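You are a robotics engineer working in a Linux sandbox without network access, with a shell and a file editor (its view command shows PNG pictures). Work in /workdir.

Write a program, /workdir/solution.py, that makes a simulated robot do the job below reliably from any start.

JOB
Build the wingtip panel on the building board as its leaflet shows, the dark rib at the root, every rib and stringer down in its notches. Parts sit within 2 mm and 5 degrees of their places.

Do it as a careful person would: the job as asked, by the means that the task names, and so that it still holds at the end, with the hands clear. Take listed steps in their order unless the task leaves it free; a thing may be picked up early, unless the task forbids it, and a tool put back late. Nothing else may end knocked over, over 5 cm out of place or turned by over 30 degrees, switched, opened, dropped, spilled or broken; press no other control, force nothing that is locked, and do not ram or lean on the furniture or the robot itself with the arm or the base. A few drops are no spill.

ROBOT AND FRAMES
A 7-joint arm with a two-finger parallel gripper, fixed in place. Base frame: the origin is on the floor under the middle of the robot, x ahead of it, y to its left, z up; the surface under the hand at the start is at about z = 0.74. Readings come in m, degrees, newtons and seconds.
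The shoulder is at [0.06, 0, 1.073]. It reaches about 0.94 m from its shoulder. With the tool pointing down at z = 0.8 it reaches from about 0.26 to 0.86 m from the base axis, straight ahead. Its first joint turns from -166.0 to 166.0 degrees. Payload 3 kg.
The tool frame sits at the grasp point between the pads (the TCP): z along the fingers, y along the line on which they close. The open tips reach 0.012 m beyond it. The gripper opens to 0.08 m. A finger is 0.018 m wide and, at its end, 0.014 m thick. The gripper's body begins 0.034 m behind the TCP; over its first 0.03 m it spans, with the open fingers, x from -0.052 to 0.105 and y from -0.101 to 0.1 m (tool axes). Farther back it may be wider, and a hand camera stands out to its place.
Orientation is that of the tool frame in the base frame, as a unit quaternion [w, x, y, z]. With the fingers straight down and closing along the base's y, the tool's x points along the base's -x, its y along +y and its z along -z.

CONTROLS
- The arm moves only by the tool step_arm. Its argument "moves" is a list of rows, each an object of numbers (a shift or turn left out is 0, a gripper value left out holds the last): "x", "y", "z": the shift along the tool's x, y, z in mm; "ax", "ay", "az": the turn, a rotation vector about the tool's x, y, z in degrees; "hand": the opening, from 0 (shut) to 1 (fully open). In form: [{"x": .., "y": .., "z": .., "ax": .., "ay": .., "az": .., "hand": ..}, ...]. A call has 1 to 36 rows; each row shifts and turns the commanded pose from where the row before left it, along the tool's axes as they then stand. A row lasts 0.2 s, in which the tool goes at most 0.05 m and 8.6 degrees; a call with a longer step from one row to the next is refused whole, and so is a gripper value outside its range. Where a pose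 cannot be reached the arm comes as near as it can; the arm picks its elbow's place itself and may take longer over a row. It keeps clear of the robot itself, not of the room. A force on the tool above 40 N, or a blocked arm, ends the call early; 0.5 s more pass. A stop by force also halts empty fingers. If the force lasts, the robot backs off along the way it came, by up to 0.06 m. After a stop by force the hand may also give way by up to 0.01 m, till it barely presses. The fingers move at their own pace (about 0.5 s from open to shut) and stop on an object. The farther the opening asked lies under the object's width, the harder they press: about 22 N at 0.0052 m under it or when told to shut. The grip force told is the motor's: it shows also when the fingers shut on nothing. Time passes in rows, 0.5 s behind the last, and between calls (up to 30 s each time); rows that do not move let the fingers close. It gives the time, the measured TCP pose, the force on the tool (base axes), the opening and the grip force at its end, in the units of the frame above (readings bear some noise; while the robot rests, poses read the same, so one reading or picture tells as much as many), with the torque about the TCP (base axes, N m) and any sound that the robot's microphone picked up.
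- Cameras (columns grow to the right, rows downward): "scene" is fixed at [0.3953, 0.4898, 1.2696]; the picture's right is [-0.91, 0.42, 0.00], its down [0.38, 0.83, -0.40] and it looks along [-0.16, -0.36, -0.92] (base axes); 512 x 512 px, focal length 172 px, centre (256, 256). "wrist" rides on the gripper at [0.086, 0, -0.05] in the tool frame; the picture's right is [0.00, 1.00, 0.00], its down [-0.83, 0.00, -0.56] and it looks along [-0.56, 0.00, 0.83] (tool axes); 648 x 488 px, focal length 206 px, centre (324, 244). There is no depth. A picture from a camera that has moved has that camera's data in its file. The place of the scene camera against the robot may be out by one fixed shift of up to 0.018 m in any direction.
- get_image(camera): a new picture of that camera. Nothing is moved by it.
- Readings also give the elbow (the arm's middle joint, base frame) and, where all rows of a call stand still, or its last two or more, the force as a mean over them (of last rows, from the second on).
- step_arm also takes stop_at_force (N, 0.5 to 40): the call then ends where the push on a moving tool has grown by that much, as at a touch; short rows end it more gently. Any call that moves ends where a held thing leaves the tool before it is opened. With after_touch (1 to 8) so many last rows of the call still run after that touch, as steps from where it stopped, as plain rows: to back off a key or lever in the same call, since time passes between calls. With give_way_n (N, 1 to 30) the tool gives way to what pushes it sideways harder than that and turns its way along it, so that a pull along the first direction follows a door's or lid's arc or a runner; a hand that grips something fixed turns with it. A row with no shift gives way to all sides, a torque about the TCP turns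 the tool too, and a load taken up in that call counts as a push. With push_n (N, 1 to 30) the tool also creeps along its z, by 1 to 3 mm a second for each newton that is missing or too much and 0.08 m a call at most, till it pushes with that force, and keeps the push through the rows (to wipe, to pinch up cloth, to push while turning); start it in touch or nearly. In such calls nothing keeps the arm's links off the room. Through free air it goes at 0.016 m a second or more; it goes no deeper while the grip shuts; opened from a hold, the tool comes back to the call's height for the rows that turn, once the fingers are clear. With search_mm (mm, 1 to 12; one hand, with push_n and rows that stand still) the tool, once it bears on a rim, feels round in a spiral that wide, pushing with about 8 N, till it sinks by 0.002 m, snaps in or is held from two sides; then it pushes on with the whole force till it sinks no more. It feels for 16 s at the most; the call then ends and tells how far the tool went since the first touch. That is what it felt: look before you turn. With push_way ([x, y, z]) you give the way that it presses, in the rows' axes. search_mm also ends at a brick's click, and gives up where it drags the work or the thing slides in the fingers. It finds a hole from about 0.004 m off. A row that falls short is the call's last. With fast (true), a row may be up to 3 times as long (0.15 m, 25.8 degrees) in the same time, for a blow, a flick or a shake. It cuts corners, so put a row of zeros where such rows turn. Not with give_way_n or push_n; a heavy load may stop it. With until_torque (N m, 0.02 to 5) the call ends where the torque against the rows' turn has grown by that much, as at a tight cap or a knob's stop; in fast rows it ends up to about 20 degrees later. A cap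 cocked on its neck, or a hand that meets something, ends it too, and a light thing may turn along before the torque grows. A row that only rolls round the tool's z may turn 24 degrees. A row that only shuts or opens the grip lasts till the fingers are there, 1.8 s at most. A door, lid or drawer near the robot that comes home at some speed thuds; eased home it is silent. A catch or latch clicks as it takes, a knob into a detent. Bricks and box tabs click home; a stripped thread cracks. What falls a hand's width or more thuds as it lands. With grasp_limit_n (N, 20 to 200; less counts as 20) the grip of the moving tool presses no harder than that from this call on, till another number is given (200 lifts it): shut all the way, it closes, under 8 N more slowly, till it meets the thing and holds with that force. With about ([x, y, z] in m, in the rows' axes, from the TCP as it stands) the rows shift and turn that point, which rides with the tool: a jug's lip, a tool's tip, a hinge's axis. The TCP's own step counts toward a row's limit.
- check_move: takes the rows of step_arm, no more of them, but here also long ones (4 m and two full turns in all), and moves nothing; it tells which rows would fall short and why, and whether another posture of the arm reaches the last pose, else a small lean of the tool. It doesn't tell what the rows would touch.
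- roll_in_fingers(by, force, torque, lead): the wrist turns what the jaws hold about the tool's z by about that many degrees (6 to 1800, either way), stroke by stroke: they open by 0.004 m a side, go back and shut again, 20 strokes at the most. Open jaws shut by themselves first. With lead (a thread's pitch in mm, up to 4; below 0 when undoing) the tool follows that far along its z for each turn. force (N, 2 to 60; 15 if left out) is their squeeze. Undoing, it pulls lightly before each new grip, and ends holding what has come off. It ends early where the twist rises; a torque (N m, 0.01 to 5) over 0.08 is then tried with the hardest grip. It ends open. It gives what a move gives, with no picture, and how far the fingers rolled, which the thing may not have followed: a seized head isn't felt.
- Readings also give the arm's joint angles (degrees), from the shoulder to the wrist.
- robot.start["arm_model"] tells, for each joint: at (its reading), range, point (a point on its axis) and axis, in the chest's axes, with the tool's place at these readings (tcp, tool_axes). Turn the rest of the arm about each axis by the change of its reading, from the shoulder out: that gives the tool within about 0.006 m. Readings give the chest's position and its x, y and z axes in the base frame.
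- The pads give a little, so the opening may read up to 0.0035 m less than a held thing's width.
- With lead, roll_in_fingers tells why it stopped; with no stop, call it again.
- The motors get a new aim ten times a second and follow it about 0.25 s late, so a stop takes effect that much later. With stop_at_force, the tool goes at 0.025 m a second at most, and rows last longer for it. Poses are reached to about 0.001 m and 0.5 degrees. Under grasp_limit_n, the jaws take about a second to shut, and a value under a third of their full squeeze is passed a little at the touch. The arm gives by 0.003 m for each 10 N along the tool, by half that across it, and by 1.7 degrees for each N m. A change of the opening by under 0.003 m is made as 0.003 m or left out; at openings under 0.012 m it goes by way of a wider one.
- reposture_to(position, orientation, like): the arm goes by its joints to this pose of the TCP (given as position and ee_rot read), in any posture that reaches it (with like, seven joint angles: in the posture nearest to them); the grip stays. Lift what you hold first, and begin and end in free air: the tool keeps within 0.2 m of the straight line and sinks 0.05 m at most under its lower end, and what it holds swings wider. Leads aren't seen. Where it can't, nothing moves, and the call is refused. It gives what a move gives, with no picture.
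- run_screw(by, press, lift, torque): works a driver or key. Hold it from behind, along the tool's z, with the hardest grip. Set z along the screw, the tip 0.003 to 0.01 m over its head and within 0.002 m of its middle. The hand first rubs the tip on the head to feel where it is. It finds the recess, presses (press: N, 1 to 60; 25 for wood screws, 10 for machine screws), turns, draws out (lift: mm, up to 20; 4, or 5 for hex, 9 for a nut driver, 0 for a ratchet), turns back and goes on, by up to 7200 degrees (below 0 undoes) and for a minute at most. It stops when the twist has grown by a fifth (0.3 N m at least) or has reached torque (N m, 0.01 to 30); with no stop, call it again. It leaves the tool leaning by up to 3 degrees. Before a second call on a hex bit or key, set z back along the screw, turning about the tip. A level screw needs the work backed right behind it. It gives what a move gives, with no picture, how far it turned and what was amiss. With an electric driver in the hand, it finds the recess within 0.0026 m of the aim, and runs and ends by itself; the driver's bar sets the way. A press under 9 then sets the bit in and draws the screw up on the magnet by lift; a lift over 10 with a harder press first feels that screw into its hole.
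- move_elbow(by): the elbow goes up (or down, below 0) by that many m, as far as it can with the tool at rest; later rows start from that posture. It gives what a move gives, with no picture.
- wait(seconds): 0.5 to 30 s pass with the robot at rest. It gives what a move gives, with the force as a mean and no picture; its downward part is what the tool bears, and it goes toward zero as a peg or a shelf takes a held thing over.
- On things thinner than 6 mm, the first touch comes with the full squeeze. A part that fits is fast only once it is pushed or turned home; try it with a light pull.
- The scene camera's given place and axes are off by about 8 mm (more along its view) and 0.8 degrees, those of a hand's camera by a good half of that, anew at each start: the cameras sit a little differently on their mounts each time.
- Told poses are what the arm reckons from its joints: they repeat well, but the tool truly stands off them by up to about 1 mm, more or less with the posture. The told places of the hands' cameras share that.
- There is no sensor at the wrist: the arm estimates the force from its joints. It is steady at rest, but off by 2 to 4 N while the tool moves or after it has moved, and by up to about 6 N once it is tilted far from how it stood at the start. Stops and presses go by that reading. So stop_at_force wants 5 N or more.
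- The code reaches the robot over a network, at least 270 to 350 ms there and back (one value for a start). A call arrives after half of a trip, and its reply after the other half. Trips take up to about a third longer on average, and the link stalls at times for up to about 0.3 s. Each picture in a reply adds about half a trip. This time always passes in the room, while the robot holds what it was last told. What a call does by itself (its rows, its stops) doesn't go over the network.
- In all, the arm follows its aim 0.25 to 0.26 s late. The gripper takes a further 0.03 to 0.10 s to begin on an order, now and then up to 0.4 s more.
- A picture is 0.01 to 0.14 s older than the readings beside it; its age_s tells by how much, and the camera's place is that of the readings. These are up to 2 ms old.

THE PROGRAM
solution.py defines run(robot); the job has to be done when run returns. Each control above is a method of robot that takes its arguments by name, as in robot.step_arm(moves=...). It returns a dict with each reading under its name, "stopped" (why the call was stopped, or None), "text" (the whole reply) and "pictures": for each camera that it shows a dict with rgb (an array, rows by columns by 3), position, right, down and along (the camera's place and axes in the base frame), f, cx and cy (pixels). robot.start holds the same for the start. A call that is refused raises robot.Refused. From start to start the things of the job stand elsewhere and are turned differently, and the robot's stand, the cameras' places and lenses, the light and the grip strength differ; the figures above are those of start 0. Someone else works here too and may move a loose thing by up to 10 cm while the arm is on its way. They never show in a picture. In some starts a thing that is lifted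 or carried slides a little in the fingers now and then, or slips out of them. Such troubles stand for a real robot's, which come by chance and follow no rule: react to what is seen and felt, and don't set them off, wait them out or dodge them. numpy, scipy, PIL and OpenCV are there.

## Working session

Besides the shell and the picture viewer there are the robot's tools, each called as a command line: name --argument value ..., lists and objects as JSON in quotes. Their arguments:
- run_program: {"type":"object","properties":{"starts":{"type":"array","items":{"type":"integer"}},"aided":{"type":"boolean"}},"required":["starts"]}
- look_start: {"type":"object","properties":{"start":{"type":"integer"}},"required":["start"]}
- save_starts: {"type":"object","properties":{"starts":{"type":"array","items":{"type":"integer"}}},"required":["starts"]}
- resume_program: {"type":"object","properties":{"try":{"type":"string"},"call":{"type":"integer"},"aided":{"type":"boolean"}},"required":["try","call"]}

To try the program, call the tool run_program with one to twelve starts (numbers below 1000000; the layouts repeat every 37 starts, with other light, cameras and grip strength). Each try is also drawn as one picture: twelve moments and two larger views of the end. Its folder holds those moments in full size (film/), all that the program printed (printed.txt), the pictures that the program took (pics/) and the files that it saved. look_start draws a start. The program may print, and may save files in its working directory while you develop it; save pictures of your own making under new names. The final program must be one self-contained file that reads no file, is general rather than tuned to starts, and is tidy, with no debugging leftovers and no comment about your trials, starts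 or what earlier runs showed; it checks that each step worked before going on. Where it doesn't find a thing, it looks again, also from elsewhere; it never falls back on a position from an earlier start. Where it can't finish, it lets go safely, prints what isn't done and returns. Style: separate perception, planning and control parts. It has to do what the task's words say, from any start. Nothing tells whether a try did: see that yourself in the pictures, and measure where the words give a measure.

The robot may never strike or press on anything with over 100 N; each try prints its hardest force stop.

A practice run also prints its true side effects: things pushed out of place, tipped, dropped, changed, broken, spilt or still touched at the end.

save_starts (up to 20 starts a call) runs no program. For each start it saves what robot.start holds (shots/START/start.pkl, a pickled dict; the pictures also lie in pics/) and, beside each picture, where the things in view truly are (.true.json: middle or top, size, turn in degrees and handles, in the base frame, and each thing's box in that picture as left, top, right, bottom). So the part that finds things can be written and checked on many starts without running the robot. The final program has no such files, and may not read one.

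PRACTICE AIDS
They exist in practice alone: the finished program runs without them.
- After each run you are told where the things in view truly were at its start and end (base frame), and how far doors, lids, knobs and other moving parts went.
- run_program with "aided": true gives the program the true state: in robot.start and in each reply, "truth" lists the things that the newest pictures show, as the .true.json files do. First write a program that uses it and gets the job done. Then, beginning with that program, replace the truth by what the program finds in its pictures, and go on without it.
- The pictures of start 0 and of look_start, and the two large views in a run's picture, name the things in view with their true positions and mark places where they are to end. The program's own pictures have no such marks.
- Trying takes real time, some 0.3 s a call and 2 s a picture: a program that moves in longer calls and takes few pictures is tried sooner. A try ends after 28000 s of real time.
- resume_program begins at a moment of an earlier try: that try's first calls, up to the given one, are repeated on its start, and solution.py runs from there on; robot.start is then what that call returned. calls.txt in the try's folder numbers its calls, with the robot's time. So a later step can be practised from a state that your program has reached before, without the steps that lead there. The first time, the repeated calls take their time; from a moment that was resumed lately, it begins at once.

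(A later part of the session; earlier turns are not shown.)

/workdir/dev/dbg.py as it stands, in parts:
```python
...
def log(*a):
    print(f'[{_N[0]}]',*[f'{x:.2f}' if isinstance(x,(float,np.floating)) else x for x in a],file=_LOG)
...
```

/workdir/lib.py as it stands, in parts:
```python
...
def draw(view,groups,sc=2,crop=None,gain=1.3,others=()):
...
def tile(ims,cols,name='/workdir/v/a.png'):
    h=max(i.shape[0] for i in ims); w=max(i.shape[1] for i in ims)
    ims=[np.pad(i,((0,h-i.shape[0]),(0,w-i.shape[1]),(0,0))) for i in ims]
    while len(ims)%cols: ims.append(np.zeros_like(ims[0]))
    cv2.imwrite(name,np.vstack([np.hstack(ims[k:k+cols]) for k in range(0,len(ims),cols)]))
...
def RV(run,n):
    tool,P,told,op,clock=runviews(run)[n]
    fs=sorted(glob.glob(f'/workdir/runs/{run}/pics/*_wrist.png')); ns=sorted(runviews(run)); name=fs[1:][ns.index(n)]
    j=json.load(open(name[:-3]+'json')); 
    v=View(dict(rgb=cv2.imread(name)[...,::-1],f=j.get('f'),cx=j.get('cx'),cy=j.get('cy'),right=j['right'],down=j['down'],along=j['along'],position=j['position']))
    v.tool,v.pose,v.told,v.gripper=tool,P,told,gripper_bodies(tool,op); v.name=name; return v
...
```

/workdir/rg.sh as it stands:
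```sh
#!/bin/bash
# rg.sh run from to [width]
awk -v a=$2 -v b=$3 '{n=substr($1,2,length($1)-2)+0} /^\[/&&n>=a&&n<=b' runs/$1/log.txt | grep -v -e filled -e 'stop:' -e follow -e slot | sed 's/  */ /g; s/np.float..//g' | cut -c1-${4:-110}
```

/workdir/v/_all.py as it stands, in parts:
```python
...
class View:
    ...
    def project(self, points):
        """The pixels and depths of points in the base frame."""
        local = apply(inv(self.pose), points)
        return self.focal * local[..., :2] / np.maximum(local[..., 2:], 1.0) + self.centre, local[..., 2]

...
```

```bash
cd /workdir; cat > rec.sh <<'EOF'
#!/bin/bash
# recovery lines of a run
for d in runs/$1*; do echo "== $d"; awk '/INJECT|SLIP|AMISS/{on=1} on' $d/log.txt | grep -e INJECT -e SLIP -e SETBACK -e 'fallen?' -e close -e 'grip ' -e ' near' -e '  down' -e shut -e 'put down' -e pushed -e 'no room' -e ' sits' -e stuck -e AMISS -e HOLD -e ASTRAY -e Error -e '=====' | sed 's/  */ /g; s/np.float..//g; s/\.\([0-9]\)[0-9]*/.\1/g' | cut -c1-${2:-100} | head -${3:-60}; done
EOF
chmod +x rec.sh; sed -i 's/; s\/\\.\\(\[0-9\]\\)\[0-9\]\*\/.\\1\/g//' rec.sh; ./rec.sh 030_start32 130 22; ./rec.sh 030_start33 110 30
```

```text
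== runs/030_start32
[114] INJECT ('carry', 0.3594079062010454)
[116] SETBACK the dark rib has slipped out of the fingers
[116] SLIP at [302.4 635. 825.4] [-201.08 -44.22 69.07]
[116] ===== dark rib at x -140, y 0 mm
[120] fallen? 30 dark rib [275.33 621.59 785.82] 52.48 83.64 0.19
[124] fallen? 110 dark rib [206.02 666.2 774.46] 50.21 -0.23 0.33
[128] fallen? 220 dark rib [436.36 807.66 769.35] 53.04 -86.32 0.23
[143] ASTRAY [ 343.33 -272.84 -115.39 3.53 -8.46 42.49] [-50.8, -98.8, 60.1, 144.7, 77.8, 109.0, -54.6] clock: 298.7
[144] ASTRAY [ 338.46 -271.5 -114.49 3.44 -8.53 41.98] [-50.4, -98.7, 60.4, 144.4, 78.2, 108.9, -54.4] clock: 299.9
[145] ASTRAY [ 333.79 -271. -112.79 3.44 -8.53 41.61] [-50.1, -98.7, 60.8, 144.1, 78.6, 108.7, -54.2] clock: 300.9
[147] stop: stopped in row 1: the arm was blocked (arm near the robot's body); the commanded pose is now the measured one
[147] SETBACK the arm was stopped: stopped in row 1: the arm was blocked (arm near the robot's body); the commanded pose is now th
[147] ===== dark rib at x -140, y 0 mm
[148] stop: stopped in row 1: the arm was blocked (arm near the robot's body); the commanded pose is now the measured one
[148] SETBACK the arm was stopped: stopped in row 1: the arm was blocked (arm near the robot's body); the commanded pose is now th
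[148] ===== dark rib at x -140, y 0 mm
[149] stop: stopped in row 1: the arm was blocked (arm near the robot's body); the commanded pose is now the measured one
[149] SETBACK the arm was stopped: stopped in row 1: the arm was blocked (arm near the robot's body); the commanded pose is now th
[149] ===== rib at x -84, y 0 mm
[149] grip 0.00 [ 3. 0. 23.5 0. -0. 180. ] [0. 0. 0. 0. 0. 0.] 17.08 7.80
[150] ASTRAY [-164.03 431.29 -232.91 -13.32 -1.67 -167.99] [-50.1, -98.7, 60.8, 144.1, 78.6, 108.7, -54.2] clock: 306.2
[151] ASTRAY [-164.03 431.29 -232.91 -13.32 -1.67 -167.99] [-50.1, -98.7, 60.8, 144.1, 78.6, 108.7, -54.2] clock: 307.3
== runs/030_start33
[116] INJECT ('carry', 0.9765336385479202)
[118] SETBACK the dark rib has slipped out of the fingers
[118] SLIP at [395.1 657.8 817.9] [-140.16 1.3 62.39]
[118] ===== dark rib at x -140, y 0 mm
[122] fallen? 30 dark rib [391.59 656.31 771.97] 43.38 0.14 0.73
[126] close [391.14 656.39 770.81] 43.24 -0.10 -0.08 0.80 0.59
[126] grip 0.04 [ 3. 0. 23.5 0. -0. 180. ] [0. 0. 0. 0. 0. 0.] 17.10 3.14
[128] near [ 0.51 0.62 0.04 -0.07 0.01 -0.18] 0.80 0.48 152.48
[130] down False [ 0.27 0.43 -0.41 -0. 0.09 -0.47] [-2.4 0.3 0.4]
[131] shut 3.40 4.00 [-1.4 -0.6 1. ]
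[133] HOLD [-0.97 0.3 -0.31 -0.14 0.58 -0.71] 0.79 0.73 3.80
[161] sits (0, 0) [-0.12 0.25 1.05 0.37 1.66 0.41]
[168] ===== rib at x -84, y 0 mm
[168] grip 0.90 [ 3. -1.79 25.61 -21.86 -6.22 178.07] [0. 0. 0. 0. 0. 0.] 17.10 7.02
[170] near [-0.78 0.55 0.08 -0.3 0.01 0.2 ] 0.88 0.56 131.10
[172] down False [-0.2 -0.14 0.93 -0.18 0.18 0.23] [-1.9 0.1 1.3]
[173] shut 3.40 4.00 [-1.4 0. 1.7]
[175] HOLD [-0.14 0.34 -0.24 0.05 0.63 -0.7 ] 0.86 0.69 3.40
[175] INJECT ('carry', 0.5661657254729232)
[177] SETBACK the rib has slipped out of the fingers
[177] SLIP at [384.2 668.2 827.1] [-152.83 2.7 71.27]
[177] ===== rib at x -84, y 0 mm
[181] fallen? 30 rib [344.44 693.24 743.09] 40.59 -90.48 0.85
[185] close [343.71 692.5 743.57] 40.44 -88.56 -0.46 0.83 0.77
[185] no room -5.00
[185] grip 0.00 [ 3. 0. 23.5 0. -0. 180. ] [0. 0. 0. 0. 0. 0.] 17.36 7.63
[187] near [ 1.31 0.21 0.01 -0.23 0.05 -0.02] 0.92 0.73 127.00
[189] down False [-0.54 -0.2 -0.17 -0.22 -0.02 -0.01] [-1.1 -1.1 -0.5]
[190] shut 3.40 4.00 [-0.8 -1.1 -0.4]
[192] HOLD [-0.77 0.21 -0.12 -0.16 0.49 -0.67] 0.88 0.81 3.40
```

```bash
cd /workdir; ./rec.sh 030_start34 110 70; grep -n "stop:" runs/030_start34/log.txt | grep -v "as much as" | cut -c1-200
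```

```text
== runs/030_start34
[117] INJECT ('carry', 0.31602619953468086)
[119] SETBACK the dark rib has slipped out of the fingers
[119] SLIP at [224.4 666. 827.3] [-234.76 -2.23 71.26]
[119] ===== dark rib at x -140, y 0 mm
[123] fallen? 30 dark rib [192.9 666.45 754.3 ] 70.23 -111.88 0.43
[127] fallen? 110 dark rib [195.99 665.46 760.18] 83.04 65.22 0.85
[131] close [196.05 665.36 759.97] 83.01 66.70 -1.97 0.87 0.80
[131] grip -1.71 [-28.6 -9.79 11.55 0. -0. 0. ] [0. 0. 0. 0. 0. 0.] 31.25 2.47
[133] near [ 0.07 -0.06 0.36 0.02 0.06 -0. ] 0.84 0.85 221.17
[135] down False [-0.03 -0.33 -0.01 0.04 0.03 0.28] [ 2.5 -1.2 0.3]
[136] shut 19.40 21.25 [ 0.4 2.1 -0.5]
[139] put down False [ 0.45 0.33 0.75 -0.18 -0.32 -0.24]
[145] fallen? 30 dark rib [274.13 410.66 751.3 ] 126.40 48.08 0.77
[149] close [274.03 410.05 752.48] 126.39 47.55 -0.14 0.88 0.80
[153] pushed False [-0.82 0.18 -0.36 -0.26 0.08 0.19]
[159] fallen? 30 dark rib [277.6 411.62 755.67] 125.96 0.72 0.76
[163] close [277.47 411.95 755.91] 125.80 -0.25 -0.06 0.83 0.73
[163] grip 0.65 [ 3. 0. 33.5 0. -0. 0. ] [0. 0. 0. 0. 0. 0.] 17.26 1.86
[165] near [-0.95 0.1 -0.1 0.03 0.01 0.04] 0.90 0.71 165.32
[167] down False [ 0.46 -0.62 -0.44 -0.1 -0.01 -0.06] [ 1.1 1. -2.2]
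[168] shut 3.00 4.00 [ 1. 1. -2.]
[170] HOLD [ 0.49 -0.07 0.07 0.16 -0.47 -0.72] 0.74 0.73 3.00
[176] sits (0, 0) [-1.48 -0.15 0.89 -0.11 -0.13 0. ]
[183] ===== rib at x -84, y 0 mm
[183] grip 0.03 [ 3. 0. 23.5 0. -0. 0. ] [0. 0. 0. 0. 0. 0.] 17.05 8.17
[185] near [ 0.94 0.3 0.02 0.03 -0. -0.32] 0.50 0.21 170.07
[185] SETBACK the rib is no longer where it was seen
[185] ===== rib at x -84, y 0 mm
[191] grip 0.00 [ 3. 0. 23.5 0. -0. 180. ] [0. 0. 0. 0. 0. 0.] 17.25 8.02
[193] near [-0.66 -0.2 0.06 0.06 0.03 -0.02] 0.95 0.76 160.50
[195] down False [-0.39 0.33 0.38 0.09 0.12 0.01] [1.9 0.4 0.4]
[196] shut 3.50 4.00 [ 2.2 0.7 -0.2]
[198] HOLD [-0.55 0.15 -0.37 0.07 0.62 -0.31] 0.94 0.79 3.50
[198] INJECT ('carry', 0.7318801000766356)
[200] SETBACK the rib has slipped out of the fingers
[200] SLIP at [315. 545.9 825.4] [-84.3 1.41 69.39]
[200] ===== rib at x -84, y 0 mm
[204] fallen? 30 rib [309.62 548.05 766.65] 36.42 -145.41 0.41
[208] fallen? 110 rib [268.86 578.75 783.87] 37.14 86.49 0.90
[212] close [268.79 578.81 782.93] 37.09 89.19 12.17 0.87 0.85
[212] grip -2.70 [ 14.3 -14.82 11.38 0. -0. 0. ] [0. 0. 0. 0. 0. 0.] 39.71 10.71
[214] near [-0.1 -0.35 -0.03 0.12 0.02 -0.1 ] 0.92 0.88 333.02
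[216] down False [0.22 0.21 0.26 0.04 0.18 0.16] [ 1. 0.1 -0.3]
[217] shut 28.10 29.71 [ 1.1 0.1 -0.4]
[220] put down False [0. 0.57 0.26 0.28 0.02 0.03]
[226] fallen? 30 rib [270.11 410.91 751. ] 128.84 53.85 0.85
[230] close [269.97 410.78 750.68] 128.77 53.56 0.05 0.88 0.77
[234] pushed False [ 0.72 0.32 -1.28 -0.01 -0.08 -0.1 ]
[240] fallen? 30 rib [276.85 414.93 755.41] 126.16 18.63 0.87
[244] close [276.7 414.73 755.91] 126.14 18.85 -0.06 0.91 0.82
[244] grip 0.32 [ 3. 0. 33.5 0. -0. 0. ] [0. 0. 0. 0. 0. 0.] 36.32 3.05
[246] near [ 0.11 -0.22 -0.19 -0.3 0.01 0.02] 0.87 0.79 231.95
[248] down False [ 0.21 -0.13 0.21 0.05 0.05 -0.24] [ 2.2 0. -0.3]
[249] shut 3.00 4.00 [ 2.2 -0.1 -0.2]
[251] HOLD [ 0.13 -0.07 -1.21 0.06 -0.89 -0.44] 0.93 0.73 3.00
[266] sits (0, 0) [-0.26 -0.41 -0.03 -0.01 -1.45 0.14]
145:[119]    stop: injected drop
159:[151]    stop: stopped in row 7: the force on the tool passed its limit at 40 N (the readings are from after the stop); the commanded pose is now the measured one
208:[200]    stop: injected drop
```

```bash
cd /workdir; sed -n '151,154p' runs/030_start34/calls.txt | cut -c1-420; grep -n "INSPECT trailing" runs/030_start33/log.txt | sed 's/  */ /g' | cut -c1-140; ./rg.sh 030_start32 128 143 120; sed -n '141,145p' runs/030_start32/calls.txt | cut -c1-200; cat > t3.py <<'EOF'
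from lib import *
ims=[]
def crop(run,n,P,r=100,sc=2):
    v=RV(run,n); c=v.project(np.array([P],float))[0][0]; x0,y0=int(np.clip(c[0]-r,0,648-2*r)),int(np.clip(c[1]-r,0,488-2*r))
    return draw(v,[],sc,(x0,y0,x0+2*r,y0+2*r),1.3)
for n in (117,119,123): ims.append(crop('030_start32',n,(214,654,764)))
for n in (123,182,184): ims.append(crop('030_start33',n,(370,670,760)))
tile(ims,3)
EOF
python3 t3.py
```

```text
151 278.9 s step_arm
152 280.0 s step_arm
153 283.3 s step_arm
154 284.5 s step_arm
65:[51] INSPECT trailing edge at x 0, y -75 mm [ 0.03 -0.01 0.33 0.13 -0.07 0.05] 0.90 0.87 392.12 [0.03 0.15 0.53] J
95:[73] INSPECT trailing edge at x 0, y -75 mm [-0.17 0.09 0.46 0.33 -0.09 0.1 ] 0.88 0.82 429.73 [0.17 0.37 0.72] 
140:[101] INSPECT trailing edge at x 0, y -75 mm [-0.23 -0.1 0.25 0.23 -0.01 -0.04] 0.86 0.81 386.30 [0.23 0.21 0.27] 
237:[168] INSPECT trailing edge at x 0, y -75 mm [ 0.13 -0.78 2.27 -0.53 -0.49 -0.43] 0.79 0.47 643.70 [0.14 1.96 3.62] 
300:[215] INSPECT trailing edge at x 0, y -75 mm [ 0.43 -0.08 3.31 -0.43 -0.75 -0.31] 0.80 0.50 670.52 [0.44 0.93 5.39] 
[128] fallen? 220 dark rib [436.36 807.66 769.35] 53.04 -86.32 0.23
[132] rack? [137.09 643.05 748. ] (array([138.6 , 651.74, 740.68]), 52.37431988336075, (0.8369622626121573))
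[136] rack [138.91 651.45 740.52] 52.41 0.76 [('r', 0.81, 52), ('r', 0.46, 52), ('r', 0.84, 52), ('r', 0.81, 52), ('r', 
[138] rack? [726.06 302.03 748. ] (array([709.08, 308.56, 740.34]), 92.71525643398184, (0.0720035361205631))
[140] rack? [568.72 154.2 748. ] (array([771.21, 345.14, 740.2 ]), -145.95869595247086, (0.2109425378306146))
[143] ASTRAY [ 343.33 -272.84 -115.39 3.53 -8.46 42.49] [-50.8, -98.8, 60.1, 144.7, 77.8, 109.0, -54.6] clock: 298.7
141 296.2 s step_arm
142 296.6 s get_image
143 298.7 s step_arm
144 299.9 s step_arm
145 300.9 s step_arm
```

View /workdir/v/a.png

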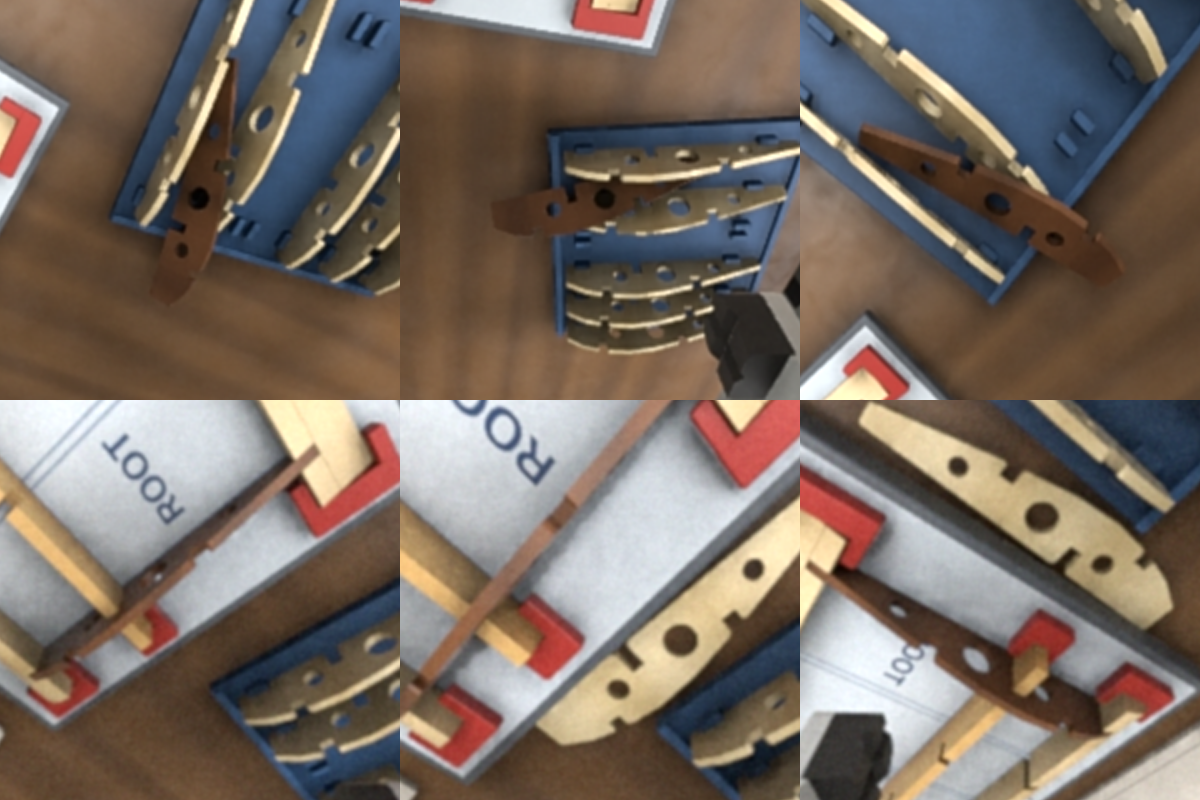

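```bash
cd /workdir && wc -l dev/*.py && cat build.py && cat dev/a_geometry.py dev/b_models.py
```

```text
   225 dev/a_geometry.py
   155 dev/b_models.py
    40 dev/base.py
   255 dev/c_fit.py
   358 dev/d_find.py
    37 dev/dbg.py
    22 dev/e1.py
    39 dev/e2.py
    32 dev/e3.py
    21 dev/e4.py
    12 dev/e5.py
    36 dev/e6.py
    31 dev/e7.py
    16 dev/e8.py
     2 dev/e8a.py
    20 dev/e9.py
     4 dev/e9a.py
   250 dev/e_plan.py
   161 dev/f_control.py
   539 dev/g_job.py
    59 dev/x.py
  2314 total
import sys,glob
src=''.join(open(f).read().rstrip('\n')+'\n\n\n' for f in sorted(glob.glob('/workdir/dev/[a-y]_*.py'))).rstrip('\n')+'\n'
for extra in sys.argv[1:]: src+='\n\n'+open('/workdir/dev/'+extra).read()
open('/workdir/solution.py','w').write(src)
"""Builds the wingtip panel on its building board.

Lengths are in mm and angles in degrees, except at the robot's interface.  A pose is a
4 x 4 matrix.  A part's frame has its origin in the middle of its foot, x along its length
and z up.  The board's frame lies in the plan, x from root to tip, y toward the leading edge.
"""
import itertools
from collections import Counter
from copy import copy
from dataclasses import dataclass, replace
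from functools import cached_property

import cv2
import numpy as np
from scipy.optimize import least_squares
from scipy.spatial import cKDTree
from scipy.spatial.transform import Rotation

# ======================================================================================
# Geometry
# ======================================================================================


def pose(x=0.0, y=0.0, z=0.0, roll=0.0, pitch=0.0, yaw=0.0):
    T = np.eye(4)
    T[:3, :3] = Rotation.from_euler("ZYX", [yaw, pitch, roll], degrees=True).as_matrix()
    T[:3, 3] = x, y, z
    return T


def from_step(step):
    """The pose for a shift and a rotation vector."""
    T = np.eye(4)
    T[:3, :3] = Rotation.from_rotvec(np.asarray(step[3:], float), degrees=True).as_matrix()
    T[:3, 3] = step[:3]
    return T


def to_step(T):
    return np.r_[T[:3, 3], Rotation.from_matrix(T[:3, :3]).as_rotvec(degrees=True)]


def inv(T):
    out = np.eye(4)
    out[:3, :3] = T[:3, :3].T
    out[:3, 3] = -T[:3, :3].T @ T[:3, 3]
    return out


def apply(T, points):
    return np.asarray(points, float) @ T[:3, :3].T + T[:3, 3]


def frame(axes, origin):
    """The pose whose axes are nearest to the given three."""
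    u, _, vt = np.linalg.svd(np.column_stack(axes))
    T = np.eye(4)
    T[:3, :3], T[:3, 3] = u @ vt, origin
    return T


def shifted(T, x=0.0, y=0.0, z=0.0):
    """T moved along the base's axes."""
    return pose(x, y, z) @ T


def unit(v):
    return v / np.maximum(np.linalg.norm(v, axis=-1, keepdims=True), 1e-9)


def wrap(angle):
    return (angle + 180.0) % 360.0 - 180.0


def yaw_of(T):
    return float(np.degrees(np.arctan2(T[1, 0], T[0, 0])))


def lean_of(T):
    """How far a part is rolled from upright about its length."""
    return float(np.degrees(np.arctan2(T[2, 1], T[2, 2])))


def unrolled(T):
    return T @ pose(roll=-lean_of(T))


def level(T, height):
    return pose(*T[:2, 3], height, yaw=yaw_of(T))


def rectangle(a0, a1, b0, b1):
    return [(a0, b0), (a1, b0), (a1, b1), (a0, b1)]


class Prism:
    """An outline in one coordinate plane ("xy", "xz" or "yz"), drawn out along the third axis."""

    def __init__(self, plane, outline, low, high, holes=()):
        self.plane = ["xyz".index(c) for c in plane]
        self.axis = 3 - sum(self.plane)
        self.low, self.high = low, high
        self.loops = [self._wound(outline, 1)] + [self._wound(h, -1) for h in holes]
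        self.starts = np.vstack(self.loops)
        self.sides = np.vstack([np.roll(p, -1, 0) - p for p in self.loops])
        self.corners = np.vstack([self._lift(self.loops[0], h) for h in (low, high)])
        self.box = self.corners.min(0), self.corners.max(0)

    @staticmethod
    def _wound(points, sign):
        p = np.array(points, float)
        q = np.roll(p, -1, 0)
        return p if sign * np.sum(p[:, 0] * q[:, 1] - p[:, 1] * q[:, 0]) > 0 else p[::-1]

    def _lift(self, flat, height):
        out = np.zeros(np.shape(flat)[:-1] + (3,))
        out[..., self.plane], out[..., self.axis] = flat, height
        return out

    def edges(self):
        """Each edge as its two ends and the normals of the faces that meet in it."""
        for loop in self.loops:
            side = unit(np.roll(loop, -1, 0) - loop)
            normals = self._lift(np.column_stack([side[:, 1], -side[:, 0]]), 0.0)
            for i, corner in enumerate(loop):
                following = loop[(i + 1) % len(loop)]
                yield self._lift(corner, self.low), self._lift(corner, self.high), normals[i - 1], normals[i]
                for height, sign in ((self.low, -1.0), (self.high, 1.0)):
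                    cap = self._lift([0, 0], sign)
                    yield self._lift(corner, height), self._lift(following, height), normals[i], cap

    def _encloses(self, flat):
        rel = flat[:, None] - self.starts
        with np.errstate(divide="ignore", invalid="ignore"):
            share = rel[..., 1] / self.sides[:, 1]
            spans = (rel[..., 1] >= 0) != (rel[..., 1] >= self.sides[:, 1])
            return np.sum(spans & (share * self.sides[:, 0] > rel[..., 0]), 1) % 2 == 1

    def contains(self, points):
        height = points[:, self.axis]
        return (height > self.low) & (height < self.high) & self._encloses(points[:, self.plane])

    def blocks(self, eye, points):
        """Which of the straight ways from the eye to the points pass through it."""
        way = points - eye
        way[np.abs(way) < 1e-9] = 1e-9
        a, b = (self.box[0] - eye) / way, (self.box[1] - eye) / way
        enter, leave = np.minimum(a, b).max(1).clip(0, None), np.maximum(a, b).min(1).clip(None, 1)
        hit = leave > enter
        if hit.any():
            start = (eye + way[hit] * (enter[hit, None] + 1e-6))[:, self.plane]
            run = (way[hit] * (leave - enter)[hit, None])[:, None, self.plane]
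            rel = self.starts - start[:, None]
            with np.errstate(divide="ignore", invalid="ignore"):
                det = run[..., 0] * self.sides[:, 1] - run[..., 1] * self.sides[:, 0]
                s = (rel[..., 0] * self.sides[:, 1] - rel[..., 1] * self.sides[:, 0]) / det
                t = (rel[..., 0] * run[..., 1] - rel[..., 1] * run[..., 0]) / det
            hit[hit] = ((s > 0) & (s < 1) & (t >= 0) & (t <= 1)).any(1) | self._encloses(start)
        return hit


def block(x0, x1, y0, y1, z0, z1):
    return Prism("xy", rectangle(x0, x1, y0, y1), z0, z1)


class Shape:
    """A union of prisms, with sample points along its edges and along borders and lines printed on it.  Covers are
    further prisms that hide things but show no edges."""

    def __init__(self, prisms, borders=(), lines=(), covers=(), spacing=2.0):
        self.prisms, self.covers, self.spacing = prisms, list(covers), spacing
        self.corners = np.vstack([p.corners for p in prisms])
        self.low, self.high = self.corners.min(0), self.corners.max(0)
        self.middle = (self.low + self.high) / 2
        up = np.array([0.0, 0.0, 1.0])
        rows = [self._along(*edge, 0) for p in prisms for edge in p.edges()]
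        rows += [self._along(a, b, up, up, kind) for kind, marks in ((1, borders), (2, lines)) for a, b in marks]
        rows = np.vstack(rows)
        point, first, second = rows[:, 0:3], rows[:, 6:9], rows[:, 9:12]
        inward_first, inward_second = (unit(a * np.sum(a * b, 1, keepdims=True) - b)
                                       for a, b in ((first, second), (second, first)))
        covered = (self.contains(point + 0.02 * first + 0.2 * inward_first)
                   | self.contains(point + 0.02 * second + 0.2 * inward_second))
        rows, self.inward = rows[~covered], (inward_first[~covered], inward_second[~covered])
        self.points, self.tangents = rows[:, 0:3], rows[:, 3:6]
        self.normals = rows[:, 6:9], rows[:, 9:12]
        self.lengths, self.is_line = rows[:, 12], rows[:, 13] == 2
        self.is_sharp = (rows[:, 13] > 0) | (np.sum(self.normals[0] * self.normals[1], 1) < 0.6)

    def _along(self, a, b, first, second, kind):
        a, b = np.asarray(a, float), np.asarray(b, float)
        length = np.linalg.norm(b - a)
        count = int(round(length / self.spacing)) if length > 1.5 else 0
        points = a + np.outer((np.arange(count) + 0.5) / max(count, 1), b - a)
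        rest = np.r_[unit(b - a), first, second, length / max(count, 1), kind]
        return np.hstack([points, np.tile(rest, (count, 1))])

    def contains(self, points):
        return np.any([p.contains(points) for p in self.prisms], 0)

    def blocks(self, eye, points):
        return np.any([p.blocks(eye, points) for p in self.prisms + self.covers], 0)


@dataclass(eq=False)
class Body:
    shape: Shape
    pose: np.ndarray

    is_pale = False

    def at(self, T):
        return replace(self, pose=T)

    def moved(self, T):
        return self.at(T @ self.pose)

    @property
    def middle(self):
        return apply(self.pose, self.shape.middle)

    def rolled(self, angle):
        """The body rolled about the lengthwise line through its middle."""
        return self.at(self.pose @ pose(*self.shape.middle) @ pose(roll=angle) @ pose(*-self.shape.middle))

# ======================================================================================
# The kit, the furniture of the job and the gripper
# ======================================================================================

STATIONS = (-140.0, -84.0, -28.0, 28.0, 84.0, 140.0)
HALF_SPAN, HALF_CHORD = 158.0, 71.5
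NOTCH = 4.6
TABLE_Z = 740.0
BOARD_THICKNESS, PAPER, BRACKET_HEIGHT, REST_HEIGHT, RACK_FLOOR = 16.0, 0.8, 9.0, 14.0, 8.0
NEAR_EDGE = -106.0
BOARD_Z = TABLE_Z + BOARD_THICKNESS
LANES = {"trailing edge": (-75.0, 22.0), "leading edge": (73.0, 16.0), "spar": (19.0, 6.0)}
STRINGER_SEATS = ((-21.0, 16.0), (43.9, 21.9))
NOTCH_RIM, LEAD_IN = 5.2, 1.6
RACK_SLOTS = (-85.0, -51.0, -17.0, 17.0, 51.0, 85.0)
LEAFLET_SIZE, LEAFLET_LEAN = (420.0, 193.0, 265.0), 30.0


def notched_strip(whole, notched):
    cuts = [-HALF_SPAN] + [x + side * NOTCH / 2 for x in STATIONS for side in (-1, 1)] + [HALF_SPAN]
    return Shape([whole] + [Prism("yz", notched, a, b) for a, b in zip(cuts[::2], cuts[1::2])])


def leading_edge_shape():
    nose = [(-1, 0), (4.3, 0), (7, 2), (8, 6), (7, 10.5), (3.3, 13.9), (-1, 16.4)]
    return notched_strip(Prism("yz", nose, -HALF_SPAN, HALF_SPAN), [(-8, 0), (-1, 0), (-1, 16.4), (-8, 19)])


def trailing_edge_shape():
    tail = [(-11, 0), (3, 0), (3, 8.5), (-11, 4)]
    return notched_strip(Prism("yz", tail, -HALF_SPAN, HALF_SPAN), [(3, 0), (11, 0), (11, 10.8), (3, 8.5)])


def spar_shape():
    return notched_strip(block(-HALF_SPAN, HALF_SPAN, -3, 3, 0, 11), rectangle(-3, 3, 11, 22))


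def rib_shape():
    outline = [(-71.5, 0), (-71.5, 8.35), (-24.45, 21.45), (-24.45, 15.9), (-17.55, 15.9), (-17.55, 23.1), (2, 27.6),
               (25, 29.9), (40.55, 28.3), (40.55, 21.85), (47.35, 21.85), (47.35, 26.95), (58.5, 24.1),
               (71.5, 16.8), (71.5, 0), (22.3, 0), (22.3, 11.15), (15.75, 11.15), (15.75, 0)]
    turn = np.radians(np.arange(0, 360, 30))
    holes = [np.column_stack([x + r * np.cos(turn), z + r * np.sin(turn)])
             for x, z, r in ((-36.9, 8.8, 4.1), (-1, 12.8, 7.1), (32, 12.8, 5.1))]
    return Shape([Prism("xz", outline, -2.12, 2.12, holes)], spacing=1.0)


def board_shape():
    prisms = [block(-180, 180, NEAR_EDGE, 104, -BOARD_THICKNESS, -0.1)]
    lines = [((x + side, -71, PAPER), (x + side, 71, PAPER)) for x in STATIONS for side in (-2, 2)]
    for middle, width in LANES.values():
        gap, out = width / 2 + 0.45, width / 2 + 6.3
        bracket = [(147.8, gap), (147.8, out), (169.7, out), (169.7, -out),
                   (147.8, -out), (147.8, -gap), (158.5, -gap), (158.5, gap)]
        prisms += [Prism("xy", [(end * x, middle + y) for x, y in bracket], PAPER, BRACKET_HEIGHT) for end in (-1, 1)]
        lines += [((-145, y, PAPER), (145, y, PAPER)) for y in (middle - width / 2, middle + width / 2)]
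    paper = [(x, y, PAPER) for x, y in rectangle(-175.15, 175.15, -101.15, 99.15)]
    return Shape(prisms, list(zip(paper, paper[1:] + paper[:1])), lines, covers=[block(-175, 175, -101, 99, -1, PAPER - 0.1)])


def rack_shape():
    """The ribs stand along its x."""
    rails = [block(x - 2.4, x + 2.4, -100, 100, 7.2, 11.5) for x in (-77.1, 77.1)]
    return Shape([block(-80.8, 80.8, -100, 100, 0, 7.2)] + rails)


def leaflet_shape():
    """Its origin is the middle of the sheet's lower edge; the sheet leans back toward y."""
    width, _, height = LEAFLET_SIZE
    back = height * np.tan(np.radians(LEAFLET_LEAN))
    return Shape([Prism("yz", [(0, 0), (1, 0), (back + 1, height), (back, height)], -width / 2, width / 2)])


def gripper_bodies(tool, opening):
    return [Body(FINGER, tool @ pose(yaw=turn) @ pose(y=opening / 2)) for turn in (0, 180)] + [Body(PALM, tool)]


LEADING_EDGE, TRAILING_EDGE, SPAR, RIB = leading_edge_shape(), trailing_edge_shape(), spar_shape(), rib_shape()
STRINGER = Shape([block(-HALF_SPAN, HALF_SPAN, -3, 3, 0, 6)])
BOARD, RACK, LEAFLET = board_shape(), rack_shape(), leaflet_shape()
FINGER = Shape([Prism("yz", [(-0.7, 13), (15.5, 13), (15.5, -4), (28, -20), (28, -36), (9, -36), (9, -20),
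                             (6, -7), (-0.7, -7)], -10.5, 10.5)])
PALM = Shape([block(-30, 30, -101, 101, -60, -35)])


@dataclass(eq=False)
class Kind:
    """crest: the x, z, length and width of the top as it shows from above.  grip: the TCP's x and z in the part's
    frame.  entry: how far over its seat the part begins to engage.  grip_shifts: how far toward the hand camera the
    grip may be moved, the best first.  rolls: how far the part may lean as it goes into its seat."""
    name: str
    shape: Shape
    width: float
    crest: tuple
    grip: tuple
    entry: float
    grip_shifts: tuple = (0, -28, 28, -56, 56)
    rolls: tuple = (0, -3, 3, -6, 6)
    symmetric: bool = False
    tolerance: float = 0.28
    play: tuple = (0.3, 0.7, 1.0)
    caught: float = 4.0
    period: int = 360
    overhang: float = 18.5
    feels: tuple = ((0, 0), (0, 0.5), (0, -0.5), (0.5, 0), (-0.5, 0))

    @property
    def turns(self):
        return (0, 180) if self.symmetric else (0,)

    def at(self, T):
        return Part(self.shape, T, self)


TRAILING = Kind("trailing edge", TRAILING_EDGE, 22.0, (0, 7.5, 316, 22), (0, 9.7), BRACKET_HEIGHT, caught=6.5)
LEADING = Kind("leading edge", LEADING_EDGE, 16.0, (0, 14.5, 316, 14), (0, 11.5), BRACKET_HEIGHT, caught=5.0, overhang=12.0)
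SLOTTED_SPAR = Kind("spar", SPAR, 6.0, (0, 22.0, 316, 6), (0, 20.0), BRACKET_HEIGHT, (0, -56, 56), (0,), True)
PLAIN_RIB = Kind("rib", RIB, 4.0, (0, 22.0, 143, 5), (3, 23.5), 22.0, (0,), (0,), play=(0.03, 0.03, 0.03), caught=5.0, overhang=20.5,
                 feels=((0, 0), (-0.5, 0), (0.5, 0), (-1, 0), (-0.3, 0.4), (-0.3, -0.4), (1, 0)))
DARK_RIB = replace(PLAIN_RIB, name="dark rib")
SQUARE_STRINGER = Kind("stringer", STRINGER, 6.0, (0, 6.0, 316, 6), (0, 13.0), 8.5, (63, 0, -56), (0,), True, 0.6,
                       play=(0.3, 0.03, 0.01), caught=3.5, period=90, feels=((0, 0), (0, 0.5), (0, -0.5)))


@dataclass(eq=False)
class Part(Body):
    """quality tells how well it was seen.  A stray is one that has fallen or was let go out of place."""
    kind: Kind = None
    quality: float = 0.0
    is_stray: bool = False

    @property
    def is_pale(self):
        return self.kind is not DARK_RIB


@dataclass(eq=False)
class Seat:
    """A part's place in the board's frame; once it is filled, the part's pose there as last seen."""
    kind: Kind
    place: np.ndarray
    filled: np.ndarray = None
    is_checked: bool = False
    tries: int = 0
    faults: int = 0

    def __str__(self):
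        return f"{self.kind.name} at x {self.place[0, 3]:.0f}, y {self.place[1, 3]:.0f} mm"


def building_order():
    """The seats in the leaflet's order."""
    seats = [Seat(kind, pose(y=LANES[kind.name][0])) for kind in (TRAILING, LEADING, SLOTTED_SPAR)]
    seats += [Seat(PLAIN_RIB if x > STATIONS[0] else DARK_RIB, pose(x, yaw=90)) for x in STATIONS]
    return seats + [Seat(SQUARE_STRINGER, pose(y=y, z=z)) for y, z in STRINGER_SEATS]
```

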